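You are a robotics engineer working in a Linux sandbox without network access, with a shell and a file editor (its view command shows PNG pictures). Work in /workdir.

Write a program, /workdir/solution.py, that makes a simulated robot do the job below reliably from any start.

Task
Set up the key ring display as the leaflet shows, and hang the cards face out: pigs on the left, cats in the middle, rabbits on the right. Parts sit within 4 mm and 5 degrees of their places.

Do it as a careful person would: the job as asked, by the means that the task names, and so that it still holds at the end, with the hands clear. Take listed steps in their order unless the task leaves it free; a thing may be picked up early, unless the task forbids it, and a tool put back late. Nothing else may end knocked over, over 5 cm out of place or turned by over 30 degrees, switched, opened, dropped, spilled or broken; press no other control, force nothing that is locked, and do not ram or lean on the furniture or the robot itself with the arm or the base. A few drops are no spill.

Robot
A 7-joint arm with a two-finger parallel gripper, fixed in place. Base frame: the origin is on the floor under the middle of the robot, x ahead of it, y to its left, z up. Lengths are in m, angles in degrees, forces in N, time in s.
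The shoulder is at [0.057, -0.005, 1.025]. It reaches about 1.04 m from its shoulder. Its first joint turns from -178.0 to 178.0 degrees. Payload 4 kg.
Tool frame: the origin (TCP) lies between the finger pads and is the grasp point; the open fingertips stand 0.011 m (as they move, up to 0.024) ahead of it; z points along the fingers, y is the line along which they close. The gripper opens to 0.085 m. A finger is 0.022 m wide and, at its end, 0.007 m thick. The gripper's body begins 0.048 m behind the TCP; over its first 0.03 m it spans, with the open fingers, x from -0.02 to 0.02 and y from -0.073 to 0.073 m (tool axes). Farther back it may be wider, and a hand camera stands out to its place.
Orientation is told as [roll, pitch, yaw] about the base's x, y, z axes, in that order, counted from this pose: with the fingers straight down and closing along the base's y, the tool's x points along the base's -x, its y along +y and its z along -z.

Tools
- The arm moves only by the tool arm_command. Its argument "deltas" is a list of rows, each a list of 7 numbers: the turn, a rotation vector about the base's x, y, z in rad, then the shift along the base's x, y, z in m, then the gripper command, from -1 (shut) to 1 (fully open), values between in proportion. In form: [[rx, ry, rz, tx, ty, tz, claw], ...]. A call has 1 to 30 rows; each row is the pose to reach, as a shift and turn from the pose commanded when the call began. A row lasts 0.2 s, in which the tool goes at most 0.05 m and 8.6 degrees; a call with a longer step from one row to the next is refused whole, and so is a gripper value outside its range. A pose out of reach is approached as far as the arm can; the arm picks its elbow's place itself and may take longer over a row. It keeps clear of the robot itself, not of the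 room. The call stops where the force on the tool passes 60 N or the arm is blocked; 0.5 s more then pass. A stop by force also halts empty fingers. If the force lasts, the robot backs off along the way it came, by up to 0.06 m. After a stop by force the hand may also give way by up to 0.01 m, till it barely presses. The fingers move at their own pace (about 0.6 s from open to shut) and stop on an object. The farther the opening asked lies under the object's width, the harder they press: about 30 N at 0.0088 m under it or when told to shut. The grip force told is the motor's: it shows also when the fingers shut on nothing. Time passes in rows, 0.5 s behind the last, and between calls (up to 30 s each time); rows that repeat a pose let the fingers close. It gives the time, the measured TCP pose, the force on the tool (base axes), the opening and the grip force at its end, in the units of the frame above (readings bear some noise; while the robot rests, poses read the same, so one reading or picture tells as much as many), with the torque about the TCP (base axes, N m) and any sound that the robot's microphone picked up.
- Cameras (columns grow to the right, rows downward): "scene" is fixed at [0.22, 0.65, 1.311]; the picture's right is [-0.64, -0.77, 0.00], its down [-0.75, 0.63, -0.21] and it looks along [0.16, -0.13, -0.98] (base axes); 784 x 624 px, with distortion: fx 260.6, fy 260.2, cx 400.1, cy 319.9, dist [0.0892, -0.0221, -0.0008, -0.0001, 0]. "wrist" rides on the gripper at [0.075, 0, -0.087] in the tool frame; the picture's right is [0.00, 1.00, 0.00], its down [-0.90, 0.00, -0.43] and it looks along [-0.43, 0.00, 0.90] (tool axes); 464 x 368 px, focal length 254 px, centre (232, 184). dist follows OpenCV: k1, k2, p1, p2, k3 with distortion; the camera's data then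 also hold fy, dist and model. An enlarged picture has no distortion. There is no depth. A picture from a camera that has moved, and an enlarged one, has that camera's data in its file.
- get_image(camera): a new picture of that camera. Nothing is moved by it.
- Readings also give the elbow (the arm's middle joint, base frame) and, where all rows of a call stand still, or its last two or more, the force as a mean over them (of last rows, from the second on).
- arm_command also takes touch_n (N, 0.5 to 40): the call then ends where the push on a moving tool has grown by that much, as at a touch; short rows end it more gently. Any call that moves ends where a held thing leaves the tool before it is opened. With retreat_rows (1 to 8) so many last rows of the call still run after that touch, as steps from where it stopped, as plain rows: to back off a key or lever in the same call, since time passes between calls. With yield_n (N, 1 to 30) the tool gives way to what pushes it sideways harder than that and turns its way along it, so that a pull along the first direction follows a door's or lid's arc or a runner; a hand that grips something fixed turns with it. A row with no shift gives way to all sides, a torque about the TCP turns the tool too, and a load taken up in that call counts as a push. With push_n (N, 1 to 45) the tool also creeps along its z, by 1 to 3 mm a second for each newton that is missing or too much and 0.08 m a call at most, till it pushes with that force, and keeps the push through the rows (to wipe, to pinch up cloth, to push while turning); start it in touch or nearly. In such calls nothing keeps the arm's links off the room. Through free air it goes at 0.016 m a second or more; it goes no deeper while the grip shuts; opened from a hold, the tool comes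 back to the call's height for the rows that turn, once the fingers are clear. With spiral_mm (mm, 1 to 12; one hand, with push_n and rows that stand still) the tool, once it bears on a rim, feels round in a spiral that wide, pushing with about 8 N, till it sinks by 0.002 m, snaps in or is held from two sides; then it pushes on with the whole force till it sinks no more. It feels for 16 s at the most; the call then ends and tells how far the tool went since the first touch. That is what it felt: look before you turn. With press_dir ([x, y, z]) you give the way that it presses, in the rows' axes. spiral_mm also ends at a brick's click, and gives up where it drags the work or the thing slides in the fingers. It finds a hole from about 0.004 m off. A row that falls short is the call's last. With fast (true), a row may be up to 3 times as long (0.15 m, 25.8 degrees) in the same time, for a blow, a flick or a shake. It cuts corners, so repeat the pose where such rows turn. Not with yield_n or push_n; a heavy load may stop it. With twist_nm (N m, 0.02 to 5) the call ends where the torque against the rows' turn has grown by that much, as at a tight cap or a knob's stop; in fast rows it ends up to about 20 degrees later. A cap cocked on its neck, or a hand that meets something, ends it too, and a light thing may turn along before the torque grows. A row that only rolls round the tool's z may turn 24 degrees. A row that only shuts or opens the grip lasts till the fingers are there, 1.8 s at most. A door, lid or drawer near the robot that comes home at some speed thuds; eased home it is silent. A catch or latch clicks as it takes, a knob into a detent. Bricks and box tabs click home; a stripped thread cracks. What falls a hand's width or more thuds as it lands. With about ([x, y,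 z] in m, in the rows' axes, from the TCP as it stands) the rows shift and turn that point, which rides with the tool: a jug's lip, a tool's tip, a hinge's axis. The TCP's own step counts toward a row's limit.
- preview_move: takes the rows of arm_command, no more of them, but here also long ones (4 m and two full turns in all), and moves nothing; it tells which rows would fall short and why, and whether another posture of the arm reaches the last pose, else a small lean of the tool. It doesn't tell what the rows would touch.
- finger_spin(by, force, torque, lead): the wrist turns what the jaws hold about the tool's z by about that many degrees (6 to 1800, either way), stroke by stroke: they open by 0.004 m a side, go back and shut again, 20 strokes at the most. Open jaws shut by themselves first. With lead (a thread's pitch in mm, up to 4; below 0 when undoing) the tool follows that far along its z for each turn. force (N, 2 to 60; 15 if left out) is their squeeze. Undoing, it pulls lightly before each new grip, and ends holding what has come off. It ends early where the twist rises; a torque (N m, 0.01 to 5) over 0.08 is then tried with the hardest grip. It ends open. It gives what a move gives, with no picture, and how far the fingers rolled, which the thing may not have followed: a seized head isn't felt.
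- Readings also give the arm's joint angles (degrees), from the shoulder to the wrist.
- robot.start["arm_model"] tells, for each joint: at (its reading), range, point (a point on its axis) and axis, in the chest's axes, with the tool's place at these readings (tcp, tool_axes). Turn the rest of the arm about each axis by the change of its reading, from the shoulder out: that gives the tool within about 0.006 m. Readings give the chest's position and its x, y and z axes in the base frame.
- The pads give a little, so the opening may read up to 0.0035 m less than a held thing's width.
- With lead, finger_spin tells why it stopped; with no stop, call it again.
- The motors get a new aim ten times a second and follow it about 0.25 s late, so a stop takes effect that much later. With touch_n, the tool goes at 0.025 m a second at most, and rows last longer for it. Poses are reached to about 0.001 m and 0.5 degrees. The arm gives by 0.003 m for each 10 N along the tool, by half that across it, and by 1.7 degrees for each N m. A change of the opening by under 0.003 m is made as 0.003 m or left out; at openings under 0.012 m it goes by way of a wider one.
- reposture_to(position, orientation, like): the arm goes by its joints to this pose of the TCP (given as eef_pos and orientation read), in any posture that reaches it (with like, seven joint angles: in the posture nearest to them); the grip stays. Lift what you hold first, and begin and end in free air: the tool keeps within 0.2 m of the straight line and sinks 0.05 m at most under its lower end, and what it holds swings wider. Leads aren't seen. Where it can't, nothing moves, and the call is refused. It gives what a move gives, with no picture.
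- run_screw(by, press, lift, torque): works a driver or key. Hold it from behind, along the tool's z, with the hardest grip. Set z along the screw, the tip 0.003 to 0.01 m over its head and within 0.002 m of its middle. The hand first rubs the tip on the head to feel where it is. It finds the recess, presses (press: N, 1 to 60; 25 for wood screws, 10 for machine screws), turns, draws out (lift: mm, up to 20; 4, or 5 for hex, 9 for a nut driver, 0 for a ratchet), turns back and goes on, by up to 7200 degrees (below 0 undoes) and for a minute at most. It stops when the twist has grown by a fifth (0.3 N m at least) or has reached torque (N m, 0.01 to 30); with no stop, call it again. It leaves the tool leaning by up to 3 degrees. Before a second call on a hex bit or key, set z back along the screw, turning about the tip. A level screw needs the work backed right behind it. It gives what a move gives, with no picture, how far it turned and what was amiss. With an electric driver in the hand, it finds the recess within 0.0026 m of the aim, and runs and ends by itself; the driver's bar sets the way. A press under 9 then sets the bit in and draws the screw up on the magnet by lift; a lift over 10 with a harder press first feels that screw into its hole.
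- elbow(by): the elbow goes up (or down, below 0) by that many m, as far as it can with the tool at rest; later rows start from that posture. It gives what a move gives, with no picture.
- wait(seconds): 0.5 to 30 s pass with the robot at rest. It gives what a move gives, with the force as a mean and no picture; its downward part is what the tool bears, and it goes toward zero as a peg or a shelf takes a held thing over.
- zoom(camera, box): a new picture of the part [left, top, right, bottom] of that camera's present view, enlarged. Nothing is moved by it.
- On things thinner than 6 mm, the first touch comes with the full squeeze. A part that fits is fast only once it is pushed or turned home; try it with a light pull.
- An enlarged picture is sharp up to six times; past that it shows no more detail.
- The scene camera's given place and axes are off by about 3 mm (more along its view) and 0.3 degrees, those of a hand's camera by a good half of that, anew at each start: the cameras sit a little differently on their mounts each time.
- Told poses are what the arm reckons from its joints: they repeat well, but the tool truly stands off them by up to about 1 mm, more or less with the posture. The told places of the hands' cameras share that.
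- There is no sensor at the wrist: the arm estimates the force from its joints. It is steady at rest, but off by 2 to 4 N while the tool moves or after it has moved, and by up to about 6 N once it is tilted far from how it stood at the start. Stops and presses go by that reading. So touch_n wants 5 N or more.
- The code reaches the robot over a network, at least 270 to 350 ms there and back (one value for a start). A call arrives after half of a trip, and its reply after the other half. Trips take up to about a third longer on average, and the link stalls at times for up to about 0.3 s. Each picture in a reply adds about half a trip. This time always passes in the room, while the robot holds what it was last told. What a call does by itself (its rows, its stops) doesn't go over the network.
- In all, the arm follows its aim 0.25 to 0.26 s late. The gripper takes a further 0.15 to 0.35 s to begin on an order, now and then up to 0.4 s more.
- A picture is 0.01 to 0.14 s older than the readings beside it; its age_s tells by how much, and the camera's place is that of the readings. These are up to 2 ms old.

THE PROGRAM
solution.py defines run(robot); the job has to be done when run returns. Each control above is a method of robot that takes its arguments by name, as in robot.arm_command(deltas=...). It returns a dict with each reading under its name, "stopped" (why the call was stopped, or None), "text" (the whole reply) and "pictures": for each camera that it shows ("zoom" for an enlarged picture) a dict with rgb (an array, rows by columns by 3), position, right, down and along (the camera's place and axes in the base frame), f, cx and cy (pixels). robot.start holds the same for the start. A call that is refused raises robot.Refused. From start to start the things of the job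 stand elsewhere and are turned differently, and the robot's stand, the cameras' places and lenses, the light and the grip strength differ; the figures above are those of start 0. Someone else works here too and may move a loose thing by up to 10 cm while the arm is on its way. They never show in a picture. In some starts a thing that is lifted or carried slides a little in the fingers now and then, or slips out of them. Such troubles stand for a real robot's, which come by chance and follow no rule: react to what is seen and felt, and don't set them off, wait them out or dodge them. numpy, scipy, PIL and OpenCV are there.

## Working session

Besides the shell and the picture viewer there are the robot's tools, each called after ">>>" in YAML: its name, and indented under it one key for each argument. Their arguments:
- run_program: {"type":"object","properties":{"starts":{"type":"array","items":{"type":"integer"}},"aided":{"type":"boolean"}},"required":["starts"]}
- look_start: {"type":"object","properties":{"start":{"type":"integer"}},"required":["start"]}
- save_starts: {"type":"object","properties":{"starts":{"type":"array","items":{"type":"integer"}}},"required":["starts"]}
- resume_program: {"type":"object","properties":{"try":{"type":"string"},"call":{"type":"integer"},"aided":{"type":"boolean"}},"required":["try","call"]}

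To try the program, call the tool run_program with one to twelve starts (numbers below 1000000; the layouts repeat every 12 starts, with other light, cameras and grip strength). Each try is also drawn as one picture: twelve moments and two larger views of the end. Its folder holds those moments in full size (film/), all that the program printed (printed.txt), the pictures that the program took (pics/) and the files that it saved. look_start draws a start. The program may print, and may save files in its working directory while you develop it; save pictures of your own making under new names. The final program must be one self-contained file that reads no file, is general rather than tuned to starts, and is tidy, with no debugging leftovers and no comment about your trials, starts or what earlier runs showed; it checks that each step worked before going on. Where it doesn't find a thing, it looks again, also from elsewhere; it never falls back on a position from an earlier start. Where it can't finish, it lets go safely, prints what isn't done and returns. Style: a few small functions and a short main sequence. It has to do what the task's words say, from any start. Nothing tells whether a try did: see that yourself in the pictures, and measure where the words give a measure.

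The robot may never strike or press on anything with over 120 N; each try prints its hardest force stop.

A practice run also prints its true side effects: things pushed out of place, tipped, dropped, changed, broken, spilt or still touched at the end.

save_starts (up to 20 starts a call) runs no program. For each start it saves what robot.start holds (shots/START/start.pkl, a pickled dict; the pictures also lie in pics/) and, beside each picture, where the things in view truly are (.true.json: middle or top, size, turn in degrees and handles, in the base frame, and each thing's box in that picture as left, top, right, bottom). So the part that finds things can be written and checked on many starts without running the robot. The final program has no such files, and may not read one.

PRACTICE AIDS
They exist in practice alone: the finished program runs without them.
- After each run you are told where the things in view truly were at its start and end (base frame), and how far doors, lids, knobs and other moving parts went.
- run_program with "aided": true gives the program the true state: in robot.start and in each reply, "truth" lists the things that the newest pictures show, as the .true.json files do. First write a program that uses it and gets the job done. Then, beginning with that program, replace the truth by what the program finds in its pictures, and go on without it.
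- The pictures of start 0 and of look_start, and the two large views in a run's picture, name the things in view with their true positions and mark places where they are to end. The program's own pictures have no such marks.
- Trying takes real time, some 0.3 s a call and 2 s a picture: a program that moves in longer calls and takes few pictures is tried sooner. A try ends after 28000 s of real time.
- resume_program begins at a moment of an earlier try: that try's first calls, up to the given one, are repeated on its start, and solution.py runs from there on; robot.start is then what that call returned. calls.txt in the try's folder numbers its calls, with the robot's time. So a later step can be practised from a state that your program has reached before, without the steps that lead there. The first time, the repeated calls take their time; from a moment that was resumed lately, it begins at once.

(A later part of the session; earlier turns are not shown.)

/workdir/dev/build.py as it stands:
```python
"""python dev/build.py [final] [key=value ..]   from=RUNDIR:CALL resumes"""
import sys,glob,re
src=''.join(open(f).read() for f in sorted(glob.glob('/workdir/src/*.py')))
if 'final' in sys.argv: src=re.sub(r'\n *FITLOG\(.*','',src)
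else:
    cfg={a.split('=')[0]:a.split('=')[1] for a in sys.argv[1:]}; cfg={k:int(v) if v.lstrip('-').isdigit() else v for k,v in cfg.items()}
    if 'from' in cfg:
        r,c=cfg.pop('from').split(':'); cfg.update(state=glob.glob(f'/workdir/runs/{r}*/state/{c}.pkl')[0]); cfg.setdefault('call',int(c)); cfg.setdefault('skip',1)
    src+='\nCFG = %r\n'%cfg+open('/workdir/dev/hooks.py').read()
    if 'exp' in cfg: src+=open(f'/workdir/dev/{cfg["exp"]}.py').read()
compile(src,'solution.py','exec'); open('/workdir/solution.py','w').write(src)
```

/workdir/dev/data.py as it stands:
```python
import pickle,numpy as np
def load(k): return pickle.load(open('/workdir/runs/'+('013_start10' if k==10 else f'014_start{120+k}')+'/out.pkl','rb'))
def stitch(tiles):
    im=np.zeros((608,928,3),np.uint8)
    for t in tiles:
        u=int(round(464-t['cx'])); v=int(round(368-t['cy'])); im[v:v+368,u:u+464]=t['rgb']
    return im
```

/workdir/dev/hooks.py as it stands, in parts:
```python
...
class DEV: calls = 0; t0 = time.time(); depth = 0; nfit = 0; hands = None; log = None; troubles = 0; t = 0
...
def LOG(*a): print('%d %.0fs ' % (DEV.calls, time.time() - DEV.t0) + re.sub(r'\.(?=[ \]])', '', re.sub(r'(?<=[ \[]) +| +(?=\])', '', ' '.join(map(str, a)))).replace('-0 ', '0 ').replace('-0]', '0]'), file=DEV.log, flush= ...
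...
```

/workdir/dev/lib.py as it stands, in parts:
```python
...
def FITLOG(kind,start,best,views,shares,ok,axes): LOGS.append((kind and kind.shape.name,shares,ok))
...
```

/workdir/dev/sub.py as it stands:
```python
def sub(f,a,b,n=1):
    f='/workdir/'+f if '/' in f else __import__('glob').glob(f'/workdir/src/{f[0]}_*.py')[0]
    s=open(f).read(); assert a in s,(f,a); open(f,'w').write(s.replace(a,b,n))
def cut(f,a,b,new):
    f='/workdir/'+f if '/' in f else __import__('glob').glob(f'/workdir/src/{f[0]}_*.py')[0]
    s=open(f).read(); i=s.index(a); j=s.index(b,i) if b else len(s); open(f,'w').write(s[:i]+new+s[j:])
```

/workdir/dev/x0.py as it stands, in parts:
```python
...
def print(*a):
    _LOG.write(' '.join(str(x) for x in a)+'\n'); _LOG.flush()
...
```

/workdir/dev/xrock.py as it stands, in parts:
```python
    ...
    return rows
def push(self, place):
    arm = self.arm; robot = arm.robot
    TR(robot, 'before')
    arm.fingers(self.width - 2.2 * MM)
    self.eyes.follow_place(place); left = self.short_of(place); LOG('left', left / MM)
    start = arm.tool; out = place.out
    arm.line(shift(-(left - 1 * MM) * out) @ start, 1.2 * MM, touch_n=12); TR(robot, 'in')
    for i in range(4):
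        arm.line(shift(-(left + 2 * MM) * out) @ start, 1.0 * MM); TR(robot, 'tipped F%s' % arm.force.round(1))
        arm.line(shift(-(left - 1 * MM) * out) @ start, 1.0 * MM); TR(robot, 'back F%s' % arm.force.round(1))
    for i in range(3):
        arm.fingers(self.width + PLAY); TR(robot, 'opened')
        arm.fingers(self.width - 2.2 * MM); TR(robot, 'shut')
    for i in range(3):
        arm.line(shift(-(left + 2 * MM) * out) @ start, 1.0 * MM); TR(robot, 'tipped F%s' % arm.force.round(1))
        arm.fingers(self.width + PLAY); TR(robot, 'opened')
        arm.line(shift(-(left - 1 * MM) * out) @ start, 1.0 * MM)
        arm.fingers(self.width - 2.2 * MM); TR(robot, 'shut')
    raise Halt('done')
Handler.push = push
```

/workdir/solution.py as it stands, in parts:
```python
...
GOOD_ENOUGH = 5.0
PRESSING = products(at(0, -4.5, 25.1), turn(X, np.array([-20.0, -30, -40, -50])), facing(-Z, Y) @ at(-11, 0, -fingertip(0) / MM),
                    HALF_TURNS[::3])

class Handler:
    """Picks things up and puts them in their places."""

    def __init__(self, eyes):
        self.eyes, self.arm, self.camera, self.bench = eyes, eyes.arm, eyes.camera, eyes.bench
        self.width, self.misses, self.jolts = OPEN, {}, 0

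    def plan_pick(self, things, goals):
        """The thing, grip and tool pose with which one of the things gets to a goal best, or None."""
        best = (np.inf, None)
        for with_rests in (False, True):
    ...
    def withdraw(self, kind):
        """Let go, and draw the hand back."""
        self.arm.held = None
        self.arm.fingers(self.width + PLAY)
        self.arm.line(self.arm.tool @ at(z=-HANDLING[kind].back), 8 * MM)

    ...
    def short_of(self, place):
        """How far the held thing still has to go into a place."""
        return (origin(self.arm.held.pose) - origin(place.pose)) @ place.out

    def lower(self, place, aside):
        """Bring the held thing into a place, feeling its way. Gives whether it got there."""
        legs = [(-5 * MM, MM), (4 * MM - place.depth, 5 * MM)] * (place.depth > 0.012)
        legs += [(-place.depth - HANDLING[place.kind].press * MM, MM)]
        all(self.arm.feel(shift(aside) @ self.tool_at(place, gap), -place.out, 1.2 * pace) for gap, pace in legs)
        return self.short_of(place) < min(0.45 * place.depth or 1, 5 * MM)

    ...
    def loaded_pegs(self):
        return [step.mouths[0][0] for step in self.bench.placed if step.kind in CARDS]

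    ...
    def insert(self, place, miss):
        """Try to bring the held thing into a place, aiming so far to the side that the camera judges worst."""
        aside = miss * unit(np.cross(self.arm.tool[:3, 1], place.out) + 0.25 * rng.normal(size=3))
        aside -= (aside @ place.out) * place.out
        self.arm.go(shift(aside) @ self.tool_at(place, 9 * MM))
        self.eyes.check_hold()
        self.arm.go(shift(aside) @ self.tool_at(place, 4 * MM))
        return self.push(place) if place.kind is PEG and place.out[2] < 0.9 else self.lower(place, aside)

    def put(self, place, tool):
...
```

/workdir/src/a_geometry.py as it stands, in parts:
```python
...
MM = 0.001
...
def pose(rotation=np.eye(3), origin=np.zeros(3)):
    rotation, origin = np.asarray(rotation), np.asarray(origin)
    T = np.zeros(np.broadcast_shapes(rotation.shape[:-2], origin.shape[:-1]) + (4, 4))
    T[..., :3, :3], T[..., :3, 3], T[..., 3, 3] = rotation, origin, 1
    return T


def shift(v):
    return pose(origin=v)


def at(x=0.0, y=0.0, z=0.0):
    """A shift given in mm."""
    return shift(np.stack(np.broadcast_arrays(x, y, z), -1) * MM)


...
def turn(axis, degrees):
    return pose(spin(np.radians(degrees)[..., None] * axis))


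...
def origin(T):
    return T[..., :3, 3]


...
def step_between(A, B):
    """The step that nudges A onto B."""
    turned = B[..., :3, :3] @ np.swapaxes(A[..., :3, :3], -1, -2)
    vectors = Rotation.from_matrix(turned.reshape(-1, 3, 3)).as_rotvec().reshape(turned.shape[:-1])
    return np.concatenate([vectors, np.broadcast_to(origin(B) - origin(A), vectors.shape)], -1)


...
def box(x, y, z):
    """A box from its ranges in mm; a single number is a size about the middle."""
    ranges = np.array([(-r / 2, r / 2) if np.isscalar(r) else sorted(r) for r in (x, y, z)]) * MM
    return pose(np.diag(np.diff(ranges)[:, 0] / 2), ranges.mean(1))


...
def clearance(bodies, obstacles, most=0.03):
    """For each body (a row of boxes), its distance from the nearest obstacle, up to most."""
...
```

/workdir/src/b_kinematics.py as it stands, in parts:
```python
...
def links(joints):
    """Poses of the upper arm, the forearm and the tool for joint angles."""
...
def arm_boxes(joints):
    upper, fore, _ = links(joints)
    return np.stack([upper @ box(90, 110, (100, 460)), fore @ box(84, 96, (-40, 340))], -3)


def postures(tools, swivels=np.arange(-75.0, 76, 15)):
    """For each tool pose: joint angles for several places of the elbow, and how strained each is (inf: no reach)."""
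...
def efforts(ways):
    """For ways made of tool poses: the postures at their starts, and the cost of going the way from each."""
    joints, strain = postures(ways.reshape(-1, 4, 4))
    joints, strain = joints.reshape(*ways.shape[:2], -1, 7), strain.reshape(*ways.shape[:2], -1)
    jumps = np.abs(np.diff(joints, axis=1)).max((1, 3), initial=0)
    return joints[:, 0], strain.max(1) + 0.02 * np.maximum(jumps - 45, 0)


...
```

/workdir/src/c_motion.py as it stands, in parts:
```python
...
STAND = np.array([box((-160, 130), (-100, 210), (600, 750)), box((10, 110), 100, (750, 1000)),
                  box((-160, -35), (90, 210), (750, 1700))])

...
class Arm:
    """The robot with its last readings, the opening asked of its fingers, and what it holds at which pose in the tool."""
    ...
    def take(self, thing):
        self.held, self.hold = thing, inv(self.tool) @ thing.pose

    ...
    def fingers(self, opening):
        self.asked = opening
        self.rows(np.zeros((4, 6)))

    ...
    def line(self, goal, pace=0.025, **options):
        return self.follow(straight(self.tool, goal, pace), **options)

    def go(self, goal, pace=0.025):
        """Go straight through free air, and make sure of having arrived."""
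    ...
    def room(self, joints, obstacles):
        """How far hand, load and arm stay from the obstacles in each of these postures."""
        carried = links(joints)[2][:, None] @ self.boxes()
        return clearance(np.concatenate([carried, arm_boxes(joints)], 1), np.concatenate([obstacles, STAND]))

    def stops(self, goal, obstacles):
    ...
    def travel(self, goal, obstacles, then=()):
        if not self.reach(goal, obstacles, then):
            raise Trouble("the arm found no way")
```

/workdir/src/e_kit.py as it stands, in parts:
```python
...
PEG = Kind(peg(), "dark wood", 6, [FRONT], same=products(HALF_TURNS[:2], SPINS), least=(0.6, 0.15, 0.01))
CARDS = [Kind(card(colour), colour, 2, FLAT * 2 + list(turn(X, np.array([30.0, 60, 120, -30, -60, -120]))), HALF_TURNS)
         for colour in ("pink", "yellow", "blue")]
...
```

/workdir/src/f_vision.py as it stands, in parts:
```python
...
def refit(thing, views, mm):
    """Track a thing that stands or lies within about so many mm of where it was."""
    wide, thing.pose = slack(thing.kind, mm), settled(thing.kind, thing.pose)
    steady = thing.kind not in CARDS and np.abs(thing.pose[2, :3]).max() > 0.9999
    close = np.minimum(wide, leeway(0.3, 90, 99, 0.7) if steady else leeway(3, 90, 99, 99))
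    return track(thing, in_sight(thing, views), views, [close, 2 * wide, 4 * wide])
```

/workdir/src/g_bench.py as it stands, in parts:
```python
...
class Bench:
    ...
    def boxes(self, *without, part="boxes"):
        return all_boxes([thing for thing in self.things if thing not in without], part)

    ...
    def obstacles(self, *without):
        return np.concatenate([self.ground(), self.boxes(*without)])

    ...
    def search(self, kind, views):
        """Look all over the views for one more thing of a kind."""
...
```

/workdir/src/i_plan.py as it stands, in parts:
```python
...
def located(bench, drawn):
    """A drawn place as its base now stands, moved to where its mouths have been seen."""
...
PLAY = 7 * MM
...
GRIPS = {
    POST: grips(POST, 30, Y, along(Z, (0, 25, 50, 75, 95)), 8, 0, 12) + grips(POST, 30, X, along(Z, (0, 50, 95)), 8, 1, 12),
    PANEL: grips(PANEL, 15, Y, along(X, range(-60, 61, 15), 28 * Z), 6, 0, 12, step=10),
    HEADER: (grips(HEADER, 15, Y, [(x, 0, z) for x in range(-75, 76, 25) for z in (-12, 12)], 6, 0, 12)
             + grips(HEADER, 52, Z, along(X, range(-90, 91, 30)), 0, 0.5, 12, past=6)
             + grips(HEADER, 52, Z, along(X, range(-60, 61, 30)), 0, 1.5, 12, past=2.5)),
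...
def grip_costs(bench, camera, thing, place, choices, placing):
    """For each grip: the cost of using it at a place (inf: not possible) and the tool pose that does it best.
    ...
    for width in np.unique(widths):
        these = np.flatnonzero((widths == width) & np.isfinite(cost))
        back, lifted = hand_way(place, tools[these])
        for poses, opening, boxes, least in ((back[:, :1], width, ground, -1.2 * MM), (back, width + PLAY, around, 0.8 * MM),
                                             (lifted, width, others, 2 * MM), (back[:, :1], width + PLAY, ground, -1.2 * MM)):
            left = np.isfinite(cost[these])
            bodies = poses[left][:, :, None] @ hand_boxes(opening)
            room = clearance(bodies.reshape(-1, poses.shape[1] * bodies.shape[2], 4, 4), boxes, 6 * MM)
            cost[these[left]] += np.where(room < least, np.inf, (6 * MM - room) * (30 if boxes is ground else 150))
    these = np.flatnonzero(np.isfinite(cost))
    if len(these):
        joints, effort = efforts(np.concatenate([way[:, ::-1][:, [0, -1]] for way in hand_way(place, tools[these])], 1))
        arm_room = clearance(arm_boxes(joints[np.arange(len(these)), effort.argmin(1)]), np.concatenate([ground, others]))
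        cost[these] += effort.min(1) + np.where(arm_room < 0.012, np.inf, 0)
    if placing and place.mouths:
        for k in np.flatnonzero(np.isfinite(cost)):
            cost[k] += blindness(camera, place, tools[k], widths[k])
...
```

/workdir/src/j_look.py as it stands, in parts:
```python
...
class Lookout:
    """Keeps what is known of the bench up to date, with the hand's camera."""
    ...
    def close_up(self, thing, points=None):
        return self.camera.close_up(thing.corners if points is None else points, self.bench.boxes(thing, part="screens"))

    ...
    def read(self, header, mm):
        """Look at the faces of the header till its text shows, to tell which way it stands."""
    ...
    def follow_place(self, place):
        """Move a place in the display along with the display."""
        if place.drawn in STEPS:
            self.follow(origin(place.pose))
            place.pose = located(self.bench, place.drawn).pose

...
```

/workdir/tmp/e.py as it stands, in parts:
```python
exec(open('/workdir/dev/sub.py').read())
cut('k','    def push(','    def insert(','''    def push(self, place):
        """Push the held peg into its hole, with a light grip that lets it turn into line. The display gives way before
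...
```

```bash
cd /workdir && python - <<'EOF'
exec(open('dev/lib.py').read())
import re,glob
rows=[]
for f in glob.glob('runs/*/moves.txt'):
    for l in open(f):
        m=re.search(r' rep .* q \[(.*?)\] F \[(.*?)\]',l)
        if m: rows.append((np.array(m[1].split(),float),np.array(m[2].split(),float)))
def sig(q):
    t=links(q+np.eye(8,7,-1)*0.1)[2]; J=step_between(t[0],t[1:]).T/np.radians(0.1); J[:3]*=0.3
    return np.linalg.svd(J)[1][-1]
S=np.array([sig(q) for q,_ in rows]); F=np.array([norm(f) for _,f in rows])
for k in np.argsort(S)[:14]: print(rows[k][0],'%.3f'%S[k],F[k].round(1))
for lo,hi in ((0,.03),(.03,.05),(.05,.08),(.08,.12),(.12,1)):
    m=(S>=lo)&(S<hi); print(lo,hi,m.sum(),F[m].mean().round(1),F[m].max().round(1))
for k in np.argsort(-F)[:5]: print(rows[k][0],'%.3f'%S[k],F[k].round(1))
EOF
```

```text
[ 53.  -2. -21. 119. 109.   0. -22.] 0.002 0.4
[ 86.  30. -21. 102. -88.   1. -40.] 0.002 2.2
[ 80.  28. -26. 101. -86.   2.  12.] 0.005 2.3
[ 85.   2.   2. 122.  20.   3. -11.] 0.007 3.1
[ 72.   2.  -6. 110. -42.  -5.   5.] 0.009 2.3
[ 70.   4.  -9. 131.   8.  -1.  87.] 0.009 1.0
[ 69.  26. -10. 115. -89.   6.  24.] 0.010 1.8
[ 76.  -1.   4. 116.  35.   6. -26.] 0.010 28.1
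[ 60.   7. -18. 108.  57.  -4.   0.] 0.011 3.2
[ 62.   8. -18. 108.  54.  -3.   2.] 0.011 1.7
[ 51. -21.   7. 131.  76.   0.  11.] 0.012 1.5
[ 51.   6. -16. 112. 104.  -7.  -6.] 0.012 1.5
[ 84.  44. -27.  78. -78.  -6.  12.] 0.013 1.5
[ 88.  28.  -2. 110.  94.  -8.   8.] 0.014 2.6
0 0.03 63 2.5 28.1
0.03 0.05 95 2.3 5.5
0.05 0.08 175 2.1 6.7
0.08 0.12 318 2.1 5.6
0.12 1 48 2.0 4.5
[ 76.  -1.   4. 116.  35.   6. -26.] 0.010 28.1
[ 57.  28.   0. 111. -44.  25.  68.] 0.063 6.7
[ 78.  37.   0.  71.  -7.  40. -83.] 0.098 5.6
[ 20.   2.  -3. 128. -25.  27.   7.] 0.050 5.6
[ 84.  44.  -3. 108. -13. -32. -63.] 0.087 5.5
```

```bash
cd /workdir && cat > dev/xfine2.py <<'EOF'

_note = Arm.note
def note(self, reply):
    if reply.get('stopped') and 'limit' in reply['stopped']:
        LOG(reply['text'])
        r = self.robot.r
        for i in range(3):
            p = r.get_image(camera='scene'); LOG(p['eef_pos'], p['joint angles'], p['force'])
    r = _note(self, reply)
    if DEV.hands: self.robot.r.get_image(camera='scene')
    return r
Arm.note = note
_rep = Arm.reposture
def rep(self, joints, splits=3):
    LOG('REP', splits, self.joints.round(), '->', joints.round()); return _rep(self, joints, splits)
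Arm.reposture = rep
EOF
python dev/build.py from=045:687 call=687 exp=xfine2 troubles=0 last=17 limit=200
```

```text
(no output)
```

>>> resume_program:
  try: "045_start5"
  call: 687
  aided: true

```text
start 5: the program ran to its end; ended at 1335 s after 71 calls; force stops 0; side effects: none; picture: runs/048_start5/film.png
truly, at the start (base frame, m): display plinth middle [0.286, 0.607, 0.764], turned -52.0 degrees; grooved post middle [-0.094, 0.618, 0.764], turned 43.0 degrees; grooved post middle [-0.048, 0.665, 0.764], turned 43.0 degrees; peg panel middle [0.081, 0.804, 0.797], turned -44.0 degrees; dark wooden peg middle [0.308, 0.316, 0.78], turned -44.0 degrees; pig key ring card middle [0.528, 0.421, 0.756], turned 28.0 degrees; dark wooden peg middle [0.348, 0.278, 0.78], turned -44.0 degrees; cat key ring card middle [0.549, 0.351, 0.761], turned -44.0 degrees; dark wooden peg middle [0.387, 0.24, 0.78], turned -44.0 degrees; rabbit key ring card middle [0.427, 0.428, 0.792], turned -44.0 degrees; peg panel middle [0.043, 0.765, 0.797], turned -44.0 degrees; dark wooden peg middle [0.27, 0.277, 0.78], turned -44.0 degrees; pig key ring card middle [0.596, 0.229, 0.744], turned 73.0 degrees; dark wooden peg middle [0.31, 0.239, 0.78], turned -44.0 degrees; cat key ring card middle [0.378, 0.378, 0.792], turned -44.0 degrees; dark wooden peg middle [0.35, 0.201, 0.78], turned -44.0 degrees
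truly, at the end (base frame, m): display plinth middle [0.263, 0.567, 0.764], turned -45.0 degrees; grooved post middle [0.349, 0.499, 0.866], turned 135.0 degrees; grooved post middle [0.194, 0.654, 0.866], turned -45.0 degrees; peg panel middle [0.271, 0.577, 0.905], turned -45.0 degrees; dark wooden peg middle [0.3, 0.518, 0.935], turned -35.0 degrees; pig key ring card middle [0.206, 0.599, 0.82], turned -46.0 degrees; dark wooden peg middle [0.3, 0.518, 0.849], turned -43.0 degrees; cat key ring card middle [0.55, 0.353, 0.761], turned -44.0 degrees; dark wooden peg middle [0.213, 0.606, 0.934], turned -49.0 degrees; rabbit key ring card middle [0.296, 0.515, 0.82], turned -47.0 degrees; peg panel middle [0.271, 0.577, 0.821], turned -45.0 degrees; dark wooden peg middle [0.256, 0.562, 0.934], turned -42.0 degrees; pig key ring card middle [0.058, 0.501, 0.753], turned 45.0 degrees; dark wooden peg middle [0.256, 0.561, 0.849], turned -44.0 degrees; cat key ring card middle [0.252, 0.557, 0.82], turned -44.0 degrees; dark wooden peg middle [0.212, 0.604, 0.849], turned -43.0 degrees
Trouble: the pink card could not be taken
halt troubles
calls 725 real 95 troubles 1
```

```bash
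cd /workdir && grep -v "fit#" runs/048_start5/log.txt | cut -c1-700 | tail -32
```

```text
687 0s carry_out step17 pink card
687 2s pick pink card[475 76 6] x[-0.5 0.9 0] z[0.9 0.4 -0.2] grip46@[0 -5 10] z[0 -1 0.3] x[0 0.3 1] 
688 6s REP 3 [74 26 -2 118 53 18 101] -> [77 10 -7 120 53 -8 114]
689 8s REP 3 [78 10 -6 120 52 -8 115] -> [59 20 15 85 28 52 91]
690 11s REP 3 [57 20 11 85 30 52 90] -> [22 50 0 74 0 55 -40]
697 25s grasp -> True w46.1 g16
699 30s put rest pink card[-100 -104 12] x[0 1 0] z[1 0 -0.2] 
699 30s REP 3 [23 52 1 73 -1 54 -39] -> [44 27 1 73 -4 50 -62]
700 34s REP 3 [43 27 0 73 -3 50 -62] -> [64 32 -18 67 -28 45 -64]
701 37s REP 3 [64 31 -18 68 -27 44 -64] -> [90 42 0 96 1 43 -135]
707 51s insert 0.0 -> True left -0.4 
709 55s inspect pink card[-100 -104 12] x[0 1 0] z[1 0 -0.2] 
709 55s REP 3 [91 40 2 95 -1 45 -134] -> [93 46 0 76 5 70 -154]
711 61s pick pink card[-99 -105 11] x[0 1 0] z[1 0 -0.2] grip46@[0 0 10] z[0 -0.7 -0.7] x[0 0.7 -0.7] 
712 64s REP 3 [94 46 2 76 3 70 -152] -> [93 15 18 75 7 60 -132]
712 64s REFUSED reposture_to it found no way there; nothing moved
712 64s REP 1 [94 46 2 76 3 70 -152] -> [94 31 10 75 5 65 -142]
713 66s REP 1 [94 31 10 75 5 65 -142] -> [93 15 18 75 7 60 -132]
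713 66s REFUSED reposture_to it found no way there; nothing moved
713 66s REP 0 [94 31 10 75 5 65 -142] -> [93 23 14 75 6 62 -137]
714 68s REP 0 [93 23 14 76 7 62 -137] -> [93 15 18 75 7 60 -132]
714 69s REFUSED reposture_to it found no way there; nothing moved
714 69s REP 3 [93 23 14 76 7 62 -137] -> [83 35 8 87 49 -31 -49]
715 72s REP 3 [81 35 5 87 48 -29 -47] -> [67 39 9 119 83 -88 2]
716 75s REP 3 [68 39 10 119 83 -89 2] -> [62 56 18 124 84 -74 -2]
722 84s arm_command 8 F [-0.1 -0.9 4.2] w53.1 STOP in row 8: the force on the tool chan 
723 88s arm_command 2 F [0.5 -2.8 4.7] w53.6 STOP in row 2: the force on the tool chan 
725 95s TROUBLE Trouble('the pink card could not be taken') ['carry_out', 'bring', 'pick']
725 95s END t 1334.8
```

```bash
cd /workdir && python - <<'EOF'
exec(open('dev/sub.py').read())
sub('c', "box((-160, -35), (90, 210), (750, 1700))])", "box((-100, -25), (135, 205), (750, 1500)), at(-30, 200, 1520) @ turn(Z, 45) @ box(100, 230, 90)])")
sub('c', '''        """How far hand, load and arm stay from the obstacles in each of these postures."""
        carried = links(joints)[2][:, None] @ self.boxes()
        return clearance(np.concatenate([carried, arm_boxes(joints)], 1), np.concatenate([obstacles, STAND]))
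''', '''        """How far hand, load and arm stay from the obstacles in each of these postures. The posture in which both
        shoulder and wrist are stretched straight counts as an obstacle too."""
        bodies = np.concatenate([links(joints)[2][:, None] @ self.boxes(), arm_boxes(joints)], 1)
        return np.minimum(clearance(bodies, np.concatenate([obstacles, STAND])), np.hypot(joints[:, 1], joints[:, 5]) * MM)
''')
sub('i', "(30 if boxes is ground else 150)", "(80 if boxes is ground else 150)")
EOF
cat > dev/xpress.py <<'EOF'

def FINE(robot, tag):
    T = robot.r.get_image(camera='scene')['truth']; DEV.calls += 1
    f = lambda w, lo, hi: sorted([t for t in T if w in t['name'] and lo < t['centre'][2] < hi and abs(t['centre'][0] + t['centre'][1] - 0.81) < 0.05], key=lambda t: t['centre'][0])
    y = lambda L: np.array([(t['centre'][0] + t['centre'][1]) / 2 ** .5 * 1000 for t in L]).round(1)
    LOG(tag, 'low', y(f('wooden', .82, .9)), [t['tilt'] for t in f('wooden', .82, .9)], 'cards', y(f('card', .8, .85)), 'up', y(f('wooden', .9, 1)), 'pan', y(f('panel', .8, .85)), y(f('panel', .85, 1)))
def _run(robot):
    self = Handler(Lookout(Arm(robot))); arm = self.arm
    FINE(robot, 'start')
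    for step in self.loaded_pegs():
        place = located(self.bench, step)
        tools = place.pose @ PRESSING
        room = clearance(tools[:, None] @ arm.boxes(), self.bench.boxes(self.bench.placed[step]))
        press = PRESSING[np.argmin(efforts(tools[:, None])[1].min(1) + 100 * (0.03 - room))]
        arm.travel(shift(0.03 * place.out) @ place.pose @ press, self.eyes.obstacles(), [place.pose @ press])
        self.eyes.follow_place(place)
        arm.line(shift(7 * MM * place.out) @ place.pose @ press)
        self.eyes.follow_place(place); stood = place.pose
        for gap in (0.5, -0.6, -1.7, -2.8):
            arm.line(shift(gap * MM * place.out) @ stood @ press, 1.2 * MM, touch_n=12)
            self.eyes.follow_place(place)
            LOG('gap', gap, 'at %.1f' % ((origin(arm.tool) - origin(stood @ press)) @ place.out / MM), 'yield %.1f' % ((origin(stood) - origin(place.pose)) @ place.out / MM), arm.force.round(1))
            FINE(robot, '')
            if (origin(stood) - origin(place.pose)) @ place.out > MM: break
        arm.line(shift(0.004 * place.out) @ arm.tool, 1 * MM)
        arm.line(shift(0.03 * place.out) @ arm.tool, 5 * MM)
        FINE(robot, 'after')
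EOF
python dev/build.py from=045:687 call=687 exp=xpress troubles=0 last=17 limit=400
```

```text
(no output)
```

>>> resume_program:
  try: "045_start5"
  call: 687
  aided: true

```text
start 5: the program ran to its end; ended at 1297 s after 51 calls; force stops 0; side effects: none; picture: runs/049_start5/film.png
truly, at the start (base frame, m): display plinth middle [0.286, 0.607, 0.764], turned -52.0 degrees; grooved post middle [-0.094, 0.618, 0.764], turned 43.0 degrees; grooved post middle [-0.048, 0.665, 0.764], turned 43.0 degrees; peg panel middle [0.081, 0.804, 0.797], turned -44.0 degrees; dark wooden peg middle [0.308, 0.316, 0.78], turned -44.0 degrees; pig key ring card middle [0.528, 0.421, 0.756], turned 28.0 degrees; dark wooden peg middle [0.348, 0.278, 0.78], turned -44.0 degrees; cat key ring card middle [0.549, 0.351, 0.761], turned -44.0 degrees; dark wooden peg middle [0.387, 0.24, 0.78], turned -44.0 degrees; rabbit key ring card middle [0.427, 0.428, 0.792], turned -44.0 degrees; peg panel middle [0.043, 0.765, 0.797], turned -44.0 degrees; dark wooden peg middle [0.27, 0.277, 0.78], turned -44.0 degrees; pig key ring card middle [0.596, 0.229, 0.744], turned 73.0 degrees; dark wooden peg middle [0.31, 0.239, 0.78], turned -44.0 degrees; cat key ring card middle [0.378, 0.378, 0.792], turned -44.0 degrees; dark wooden peg middle [0.35, 0.201, 0.78], turned -44.0 degrees
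truly, at the end (base frame, m): display plinth middle [0.263, 0.567, 0.764], turned -45.0 degrees; grooved post middle [0.35, 0.499, 0.866], turned 135.0 degrees; grooved post middle [0.194, 0.654, 0.866], turned -45.0 degrees; peg panel middle [0.272, 0.577, 0.905], turned -45.0 degrees; dark wooden peg middle [0.3, 0.519, 0.934], turned -35.0 degrees; pig key ring card middle [0.206, 0.599, 0.82], turned -45.0 degrees; dark wooden peg middle [0.301, 0.519, 0.85], turned -42.0 degrees; cat key ring card middle [0.55, 0.353, 0.761], turned -44.0 degrees; dark wooden peg middle [0.213, 0.606, 0.934], turned -49.0 degrees; rabbit key ring card middle [0.298, 0.517, 0.821], turned -46.0 degrees; peg panel middle [0.272, 0.577, 0.821], turned -45.0 degrees; dark wooden peg middle [0.257, 0.562, 0.934], turned -42.0 degrees; pig key ring card middle [0.596, 0.229, 0.744], turned 73.0 degrees; dark wooden peg middle [0.256, 0.561, 0.849], turned -44.0 degrees; cat key ring card middle [0.253, 0.558, 0.82], turned -43.0 degrees; dark wooden peg middle [0.212, 0.604, 0.849], turned -43.0 degrees
calls 738 real 77 troubles 0
```

```bash
cd /workdir && grep -v "fit#" runs/049_start5/log.txt | cut -c1-200 | tail -42
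```

```text
688 1s start low [577.7 577.7 578.4] [86, 86, 85] cards [569.2 572 573.5] up [579.1 578.4 578.4] pan [599.6] [599.6]
695 10s gap 0.5 at 0.9 yield 0.2 [-2.8 -1.6 1.9]
696 12s  low [578.4 578.4 579.1] [84, 85, 85] cards [569.9 572 573.5] up [580.5 579.8 579.8] pan [601] [601]
697 14s arm_command 2 F [-3.7 -3.1 3.7] w0.0 
698 15s gap -0.6 at -0.5 yield 1.1 [-3.7 -3.1 3.7]
699 18s  low [579.8 579.8 579.8] [83, 84, 84] cards [571.3 573.5 574.9] up [583.4 582.7 582.7] pan [601] [603.2]
702 22s after low [578.4 577.7 578.4] [85, 86, 85] cards [569.9 572 573.5] up [579.1 578.4 578.4] pan [600.3] [599.6]
708 27s gap 0.5 at 0.3 yield 0.2 [-2.6 -1.2 2.2]
709 30s  low [577.7 577.7 578.4] [86, 84, 85] cards [569.9 572 573.5] up [579.1 578.4 578.4] pan [600.3] [600.3]
711 32s gap -0.6 at 0.0 yield 0.2 [-2.8 -1.4 3.2]
712 34s  low [577.7 578.4 578.4] [86, 84, 86] cards [569.9 572 573.5] up [579.1 579.1 579.1] pan [600.3] [600.3]
714 38s gap -1.7 at -1.7 yield 1.5 [-1.4 -0.8 2.4]
715 40s  low [579.1 579.8 579.1] [85, 83, 85] cards [570.6 574.2 574.9] up [581.9 581.2 581.2] pan [601] [601.7]
718 45s after low [577.7 578.4 577.7] [86, 85, 86] cards [569.9 573.5 573.5] up [579.1 578.4 579.1] pan [600.3] [600.3]
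725 54s gap 0.5 at -0.1 yield 0.3 [-1.8 -0.4 1.2]
726 57s  low [577.7 578.4 577.7] [86, 85, 84] cards [569.9 573.5 573.5] up [579.1 578.4 579.1] pan [600.3] [600.3]
728 60s gap -0.6 at -0.2 yield 0.1 [-1.7 0.4 1.3]
729 62s  low [577.7 578.4 577.7] [86, 85, 84] cards [569.9 573.5 573.5] up [579.1 579.1 579.1] pan [600.3] [600.3]
731 65s gap -1.7 at -1.4 yield 0.3 [-2.4 -1.4 2.1]
732 67s  low [578.4 579.1 579.1] [86, 85, 84] cards [570.6 573.5 574.9] up [581.9 581.2 581.2] pan [601] [601.7]
734 70s gap -2.8 at -3.1 yield 0.5 [-1.8 -0.2 3]
735 72s  low [577.7 577.7 579.8] [87, 86, 82] cards [569.9 573.5 576.3] up [579.1 579.1 579.1] pan [600.3] [600.3]
738 77s after low [577 577.7 579.8] [87, 86, 84] cards [569.2 573.5 576.3] up [579.1 579.1 579.1] pan [600.3] [600.3]
738 77s END t 1296.0
```

```bash
cd /workdir && python - <<'EOF'
exec(open('dev/sub.py').read())
cut('k', "PRESSING = ", "\n\nclass Handler", "")
cut('k', "    def push(self, place):", "    def insert(", '''    def push(self, place):
        """Push the held peg into its hole, with a light grip that lets it turn into line. The display gives way before
        the arm feels it, so the camera watches each step. Gives whether the peg got there."""
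        self.eyes.follow_place(place)
        stood = origin(place.pose)
        for stop in np.array([10.2, 7.5, 3, 0.4] + [-0.7, -1.8] * (not self.loaded_pegs())) * MM:
            if self.short_of(place) > stop + 0.5 * MM:
                self.arm.line(shift(-max(self.short_of(place) - stop, MM) * place.out) @ self.arm.tool, 1.2 * MM, touch_n=12)
                self.eyes.follow_place(place)
                FITLOG(None, 'push left %.1f yield %.1f' % (self.short_of(place) / MM, (stood - origin(place.pose)) @ place.out / MM), *[0] * 5)
            if (stood - origin(place.pose)) @ place.out > 1.1 * MM:
                break
        return self.short_of(place) < 3 * MM

    def loaded_pegs(self):
        return [step.mouths[0][0] for step in self.bench.placed if step.kind in CARDS]

    def reseat(self, step):
        """Take a peg that has worked loose under its card by the tip, raise that, and push it home again."""
        arm, peg, place = self.arm, self.bench.placed[step], located(self.bench, step)
        costs, tools = grip_costs(self.bench, self.camera, peg, place, GRIPS[PEG], True)
        grip, relative = GRIPS[PEG][costs.argmin()], inv(place.pose) @ tools[costs.argmin()]
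        arm.fingers(grip.width + PLAY)
        arm.travel(place.pose @ relative @ at(z=-40), self.eyes.obstacles(), [place.pose @ relative])
        self.eyes.follow_place(place)
        peg.pose = place.pose @ at(y=-2, z=1) @ turn(X, 7)
        refit(peg, [self.eyes.close_up(peg)], 2)
        FITLOG(None, 'peg at %s' % (origin(inv(place.pose) @ peg.pose @ at(z=25)) / MM).round(1), *[0] * 5)
        tip = origin(peg.pose @ at(z=25)) - origin(place.pose @ at(z=25))
        arm.go(shift(tip) @ place.pose @ relative, 8 * MM)
        arm.fingers(grip.width - 2.2 * MM)
        self.width, peg.pose, arm.gripped = grip.width, shift(tip) @ place.pose, arm.width
        arm.take(peg)
        FITLOG(None, FINE(arm.robot, 'gripped'), *[0] * 5)
        arm.line(shift(self.short_of(place) * place.out - MM * place.pose[:3, 1]) @ place.pose @ inv(arm.hold), 1.5 * MM)
        FITLOG(None, FINE(arm.robot, 'raised'), *[0] * 5)
        self.push(place)
        FITLOG(None, FINE(arm.robot, 'pushed'), *[0] * 5)
        self.withdraw(PEG)
        FITLOG(None, FINE(arm.robot, 'left'), *[0] * 5)

''')
sub('k', '''        return self.push(place) if place.kind is PEG and place.out[2] < 0.9 else self.lower(place, aside)
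''', '''        if place.kind is not PEG or place.out[2] > 0.9:
            return self.lower(place, aside)
        firm = self.arm.asked
        self.arm.fingers(self.width - 2.2 * MM)
        if self.push(place):
            return True
        self.arm.fingers(firm)
        return False
''')
s=open('dev/xpress.py').read(); s=s[:s.index('def _run')]+'''def _run(robot):
    self = Handler(Lookout(Arm(robot))); arm = self.arm
    FINE(robot, 'start')
    for step in self.loaded_pegs(): self.reseat(step)
'''
open('dev/xpress.py','w').write(s)
EOF
python dev/build.py from=045:687 call=687 exp=xpress troubles=0 last=17 limit=400
```

```text
(no output)
```

>>> resume_program:
  try: "045_start5"
  call: 687
  aided: true

```text
start 5: the program ran to its end; ended at 1294 s after 43 calls; force stops 0; side effects: none; picture: runs/050_start5/film.png
truly, at the start (base frame, m): display plinth middle [0.286, 0.607, 0.764], turned -52.0 degrees; grooved post middle [-0.094, 0.618, 0.764], turned 43.0 degrees; grooved post middle [-0.048, 0.665, 0.764], turned 43.0 degrees; peg panel middle [0.081, 0.804, 0.797], turned -44.0 degrees; dark wooden peg middle [0.308, 0.316, 0.78], turned -44.0 degrees; pig key ring card middle [0.528, 0.421, 0.756], turned 28.0 degrees; dark wooden peg middle [0.348, 0.278, 0.78], turned -44.0 degrees; cat key ring card middle [0.549, 0.351, 0.761], turned -44.0 degrees; dark wooden peg middle [0.387, 0.24, 0.78], turned -44.0 degrees; rabbit key ring card middle [0.427, 0.428, 0.792], turned -44.0 degrees; peg panel middle [0.043, 0.765, 0.797], turned -44.0 degrees; dark wooden peg middle [0.27, 0.277, 0.78], turned -44.0 degrees; pig key ring card middle [0.596, 0.229, 0.744], turned 73.0 degrees; dark wooden peg middle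 [0.31, 0.239, 0.78], turned -44.0 degrees; cat key ring card middle [0.378, 0.378, 0.792], turned -44.0 degrees; dark wooden peg middle [0.35, 0.201, 0.78], turned -44.0 degrees
truly, at the end (base frame, m): display plinth middle [0.263, 0.567, 0.764], turned -45.0 degrees; grooved post middle [0.349, 0.499, 0.866], turned 135.0 degrees; grooved post middle [0.194, 0.654, 0.866], turned -45.0 degrees; peg panel middle [0.271, 0.577, 0.905], turned -45.0 degrees; dark wooden peg middle [0.3, 0.519, 0.934], turned -35.0 degrees; pig key ring card middle [0.206, 0.599, 0.82], turned -44.0 degrees; dark wooden peg middle [0.299, 0.517, 0.849], turned -42.0 degrees; cat key ring card middle [0.55, 0.353, 0.761], turned -44.0 degrees; dark wooden peg middle [0.213, 0.606, 0.934], turned -49.0 degrees; rabbit key ring card middle [0.296, 0.514, 0.82], turned -46.0 degrees; peg panel middle [0.271, 0.577, 0.821], turned -45.0 degrees; dark wooden peg middle [0.256, 0.562, 0.934], turned -42.0 degrees; pig key ring card middle [0.596, 0.229, 0.744], turned 73.0 degrees; dark wooden peg middle [0.256, 0.562, 0.849], turned -45.0 degrees; cat key ring card middle [0.252, 0.558, 0.82], turned -45.0 degrees; dark wooden peg middle [0.211, 0.605, 0.849], turned -45.0 degrees
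calls 730 real 62 troubles 0
```

```bash
cd /workdir && grep -v "fit#.*plinth\|None" runs/050_start5/log.txt | cut -c1-200 | tail -42
```

```text
688 1s start low [577.7 577.7 578.4] [86, 86, 85] cards [569.2 572 573.5] up [579.1 578.4 578.4] pan [599.6] [599.6]
692 7s fit#2 peg [0.75 1] [1.5 -1.6 0.8] [-1.6 -2 -0.2] ERR [-2.5 -2.9 -0.7]
692 7s fit#3 peg [0.7 1] [6.1 -6.8 -7.4] [0.6 -1 0.1] ERR [-2.5 -2.8 -0.5]
692 7s fit#4 peg [0.7 1] [17.4 -28.1 6.9] [-4.7 -4.5 -1.3] ERR [-2.9 -0.5 -1]
692 7s peg at [0.6 -6.7 28.1]
695 12s gripped low [577.7 577.7 578.4] [86, 86, 85] cards [569.2 572 573.5] up [579.1 578.4 578.4] pan [599.6] [599.6]
697 16s raised low [578.4 577.7 578.4] [79, 86, 85] cards [570.6 572 573.5] up [579.1 578.4 578.4] pan [600.3] [599.6]
699 20s pushed low [578.4 577.7 578.4] [79, 86, 85] cards [570.6 572 573.5] up [579.1 578.4 578.4] pan [599.6] [599.6]
702 24s left low [577.7 577.7 578.4] [86, 86, 86] cards [570.6 572 573.5] up [579.1 578.4 578.4] pan [599.6] [599.6]
706 28s fit#11 peg [0.8 1] [1.9 -1.7 1.3] [-2 -1.5 -0.4] ERR [-3.6 -2.9 0.9]
706 28s peg at [0.2 -7.1 27.9]
709 32s gripped low [577.7 577.7 577.7] [86, 85, 86] cards [569.2 572 573.5] up [579.1 578.4 578.4] pan [599.6] [599.6]
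711 36s raised low [577.7 578.4 578.4] [86, 77, 86] cards [569.2 572.8 573.5] up [579.1 579.1 579.1] pan [600.3] [600.3]
713 40s pushed low [577.7 578.4 577.7] [86, 77, 86] cards [569.2 573.5 573.5] up [579.1 578.4 579.1] pan [600.3] [599.6]
716 43s left low [577.7 578.4 577.7] [86, 85, 86] cards [569.2 572.8 573.5] up [579.1 578.4 578.4] pan [600.3] [599.6]
720 47s fit#16 peg [0.81 0.96] [0.5 -0.2 -1.4] [-0.7 0.3 0] ERR [-3 0 -0.1]
720 47s peg at [-1.4 -5.3 26.1]
723 51s gripped low [577 577 577.7] [87, 86, 86] cards [569.2 572.8 572.8] up [577.7 578.4 577.7] pan [599.6] [598.9]
725 55s raised low [577.7 578.4 577.7] [86, 86, 81] cards [569.2 572.8 573.5] up [579.1 578.4 579.1] pan [599.6] [599.6]
727 58s pushed low [577 578.4 578.4] [86, 86, 81] cards [569.2 572.8 573.5] up [579.1 578.4 579.1] pan [599.6] [599.6]
730 62s left low [577 578.4 577] [87, 86, 86] cards [569.2 572.8 572.8] up [579.1 578.4 579.1] pan [599.6] [599.6]
730 62s END t 1293.8
```

```bash
cd /workdir && python - <<'EOF'
exec(open('dev/sub.py').read())
sub('k', '''        arm.take(peg)
        FITLOG(None, FINE(arm.robot, 'gripped')''', '''        arm.take(self.bench.placed.pop(step))
        FITLOG(None, FINE(arm.robot, 'gripped')''')
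sub('k', '''        self.withdraw(PEG)
''', '''        self.withdraw(PEG)
        self.bench.placed[step] = peg
''')
EOF
sed -n '/def display/,/def find/p' src/g_bench.py | head -40; python dev/build.py from=045:687 call=687 exp=xpress troubles=0 last=17 limit=400
```

```text
    def display(self):
        """The broad parts of the display so far, and all of them as one thing."""
        broad = {step: part for step, part in self.placed.items() if step.kind in (PLINTH, POST, PANEL, HEADER)}
        shape = joined(*[(step.kind.shape, step.pose) for step in broad])
        return broad.values(), Thing(Kind(shape, "red wood", 1, [EYE], least=(0.45, 0, 0)), level(self.one(PLINTH).pose))

    def stand(self, T):
        """Take the display to stand at this pose, with all its parts in their places."""
        for step, part in self.placed.items():
            part.pose = T @ step.pose

    def homes(self, kind):
        """The poses in which a kind of part is packed."""
        if kind in LAID_OUT:
            return self.frame @ np.reshape(LAID_OUT[kind], (-1, 4, 4))
        holder, poses, _ = SLOTS[kind]
        return self.one(holder).pose @ poses @ (at(y=-3.3) @ turn(X, 6) if kind in CARDS else EYE)

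    def floor(self):
        """The boxes that things can lie on."""
        return np.concatenate([self.ground(), all_boxes([thing for thing in self.things if thing.kind in (PLINTH, *PACKING)])])

    def holds(self, points):
        """Which points are on the part of the bench where things may lie."""
        return within(self.frame @ WORK_AREA, points) & ~within(self.one(LEAFLET).pose @ box(440, (0, 400), 1000), points)

    def guesses(self, kind, view):
        """Poses in which a thing would lie where the view shows its colour."""
        def reach(rays, height):
            return view.eye + rays * ((height - view.eye[2]) / rays[:, 2])[:, None]

        rays = np.concatenate([patches(view, kind.colour, join, lambda rays: self.holds(reach(rays, self.frame[2, 3])))
                               for join in (7, 55)])
        poses = turn(Z, rng.uniform(0, 360, len(rays))) @ rng.choice(kind.lies, len(rays))
        if kind in CARDS and len(poses):
            poses = pose(spin(rng.normal(size=(len(rays), 3)) * 0.15)) @ poses
        heights = view.eye[2] + rays[:, 2] * np.minimum(entering(view.eye, rays, self.floor()), 2)
        poses[:, :3, 3] = reach(rays, heights - lowest(kind.shape, poses))
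        return poses
```

>>> resume_program:
  try: "045_start5"
  call: 687
  aided: true

```text
start 5: the program ran to its end; ended at 1301 s after 47 calls; force stops 0; side effects: none; picture: runs/051_start5/film.png
truly, at the start (base frame, m): display plinth middle [0.286, 0.607, 0.764], turned -52.0 degrees; grooved post middle [-0.094, 0.618, 0.764], turned 43.0 degrees; grooved post middle [-0.048, 0.665, 0.764], turned 43.0 degrees; peg panel middle [0.081, 0.804, 0.797], turned -44.0 degrees; dark wooden peg middle [0.308, 0.316, 0.78], turned -44.0 degrees; pig key ring card middle [0.528, 0.421, 0.756], turned 28.0 degrees; dark wooden peg middle [0.348, 0.278, 0.78], turned -44.0 degrees; cat key ring card middle [0.549, 0.351, 0.761], turned -44.0 degrees; dark wooden peg middle [0.387, 0.24, 0.78], turned -44.0 degrees; rabbit key ring card middle [0.427, 0.428, 0.792], turned -44.0 degrees; peg panel middle [0.043, 0.765, 0.797], turned -44.0 degrees; dark wooden peg middle [0.27, 0.277, 0.78], turned -44.0 degrees; pig key ring card middle [0.596, 0.229, 0.744], turned 73.0 degrees; dark wooden peg middle [0.31, 0.239, 0.78], turned -44.0 degrees; cat key ring card middle [0.378, 0.378, 0.792], turned -44.0 degrees; dark wooden peg middle [0.35, 0.201, 0.78], turned -44.0 degrees
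truly, at the end (base frame, m): display plinth middle [0.263, 0.567, 0.764], turned -45.0 degrees; grooved post middle [0.351, 0.497, 0.866], turned 135.0 degrees; grooved post middle [0.194, 0.654, 0.866], turned -44.0 degrees; peg panel middle [0.274, 0.575, 0.905], turned -45.0 degrees; dark wooden peg middle [0.303, 0.517, 0.934], turned -35.0 degrees; pig key ring card middle [0.208, 0.6, 0.818], turned -42.0 degrees; dark wooden peg middle [0.302, 0.517, 0.85], turned -39.0 degrees; cat key ring card middle [0.55, 0.353, 0.761], turned -44.0 degrees; dark wooden peg middle [0.216, 0.604, 0.934], turned -49.0 degrees; rabbit key ring card middle [0.299, 0.514, 0.821], turned -44.0 degrees; peg panel middle [0.272, 0.576, 0.821], turned -45.0 degrees; dark wooden peg middle [0.259, 0.56, 0.934], turned -42.0 degrees; pig key ring card middle [0.596, 0.229, 0.744], turned 73.0 degrees; dark wooden peg middle [0.258, 0.561, 0.85], turned -44.0 degrees; cat key ring card middle [0.254, 0.558, 0.821], turned -50.0 degrees; dark wooden peg middle [0.21, 0.602, 0.848], turned -47.0 degrees
calls 734 real 86 troubles 0
```

```bash
cd /workdir && grep -v "fit#\|None" runs/051_start5/log.txt | cut -c1-200 | tail -42
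```

```text
688 1s start low [577.7 577.7 578.4] [86, 86, 85] cards [569.2 572 573.5] up [579.1 578.4 578.4] pan [599.6] [599.6]
692 9s peg at [-1.9 -14.7 22.1]
695 15s gripped low [577.7 577.7 578.4] [85, 86, 85] cards [569.2 572 572.8] up [579.1 578.4 578.4] pan [600.3] [599.6]
697 22s raised low [579.8 579.8 579.8] [76, 84, 84] cards [572 573.5 575.6] up [584.1 583.4 582.7] pan [601.7] [603.9]
699 26s pushed low [579.8 579.8 579.8] [76, 84, 84] cards [572 574.2 575.6] up [584.1 583.4 582.7] pan [601.7] [603.9]
702 33s left low [575.6 577 577.7] [89, 86, 86] cards [572 571.3 572.8] up [579.1 579.1 578.4] pan [599.6] [599.6]
706 39s peg at [-0.4 -6 26.4]
709 44s gripped low [575.6 577 577.7] [89, 85, 86] cards [571.3 572 572.8] up [579.1 579.1 578.4] pan [599.6] [599.6]
711 50s raised low [575.6 577.7 577.7] [89, 78, 86] cards [571.3 573.5 572.8] up [579.8 579.1 579.1] pan [599.6] [600.3]
714 54s push left 1.2 yield 0.6
715 57s pushed low [575.6 579.8 577.7] [90, 78, 86] cards [571.3 575.6 572.8] up [579.8 579.1 579.8] pan [599.6] [600.3]
718 62s left low [575.6 579.1 577.7] [90, 84, 86] cards [571.3 574.9 572.8] up [579.8 579.1 579.1] pan [599.6] [600.3]
722 66s peg at [-2.2 -5.5 26.3]
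725 71s gripped low [574.9 579.1 577.7] [91, 84, 86] cards [571.3 574.2 573.5] up [579.8 579.1 579.1] pan [599.6] [599.6]
727 76s raised low [574.9 579.1 578.4] [91, 84, 80] cards [571.3 574.2 574.9] up [579.8 579.1 579.8] pan [599.6] [600.3]
730 79s push left 0.7 yield 0.1
731 82s pushed low [574.2 579.1 579.1] [92, 84, 79] cards [571.3 574.2 575.6] up [579.8 579.1 579.8] pan [599.6] [600.3]
734 86s left low [574.2 579.1 579.1] [92, 84, 84] cards [571.3 574.2 574.9] up [579.8 579.1 579.8] pan [599.6] [600.3]
734 86s END t 1300.2
```

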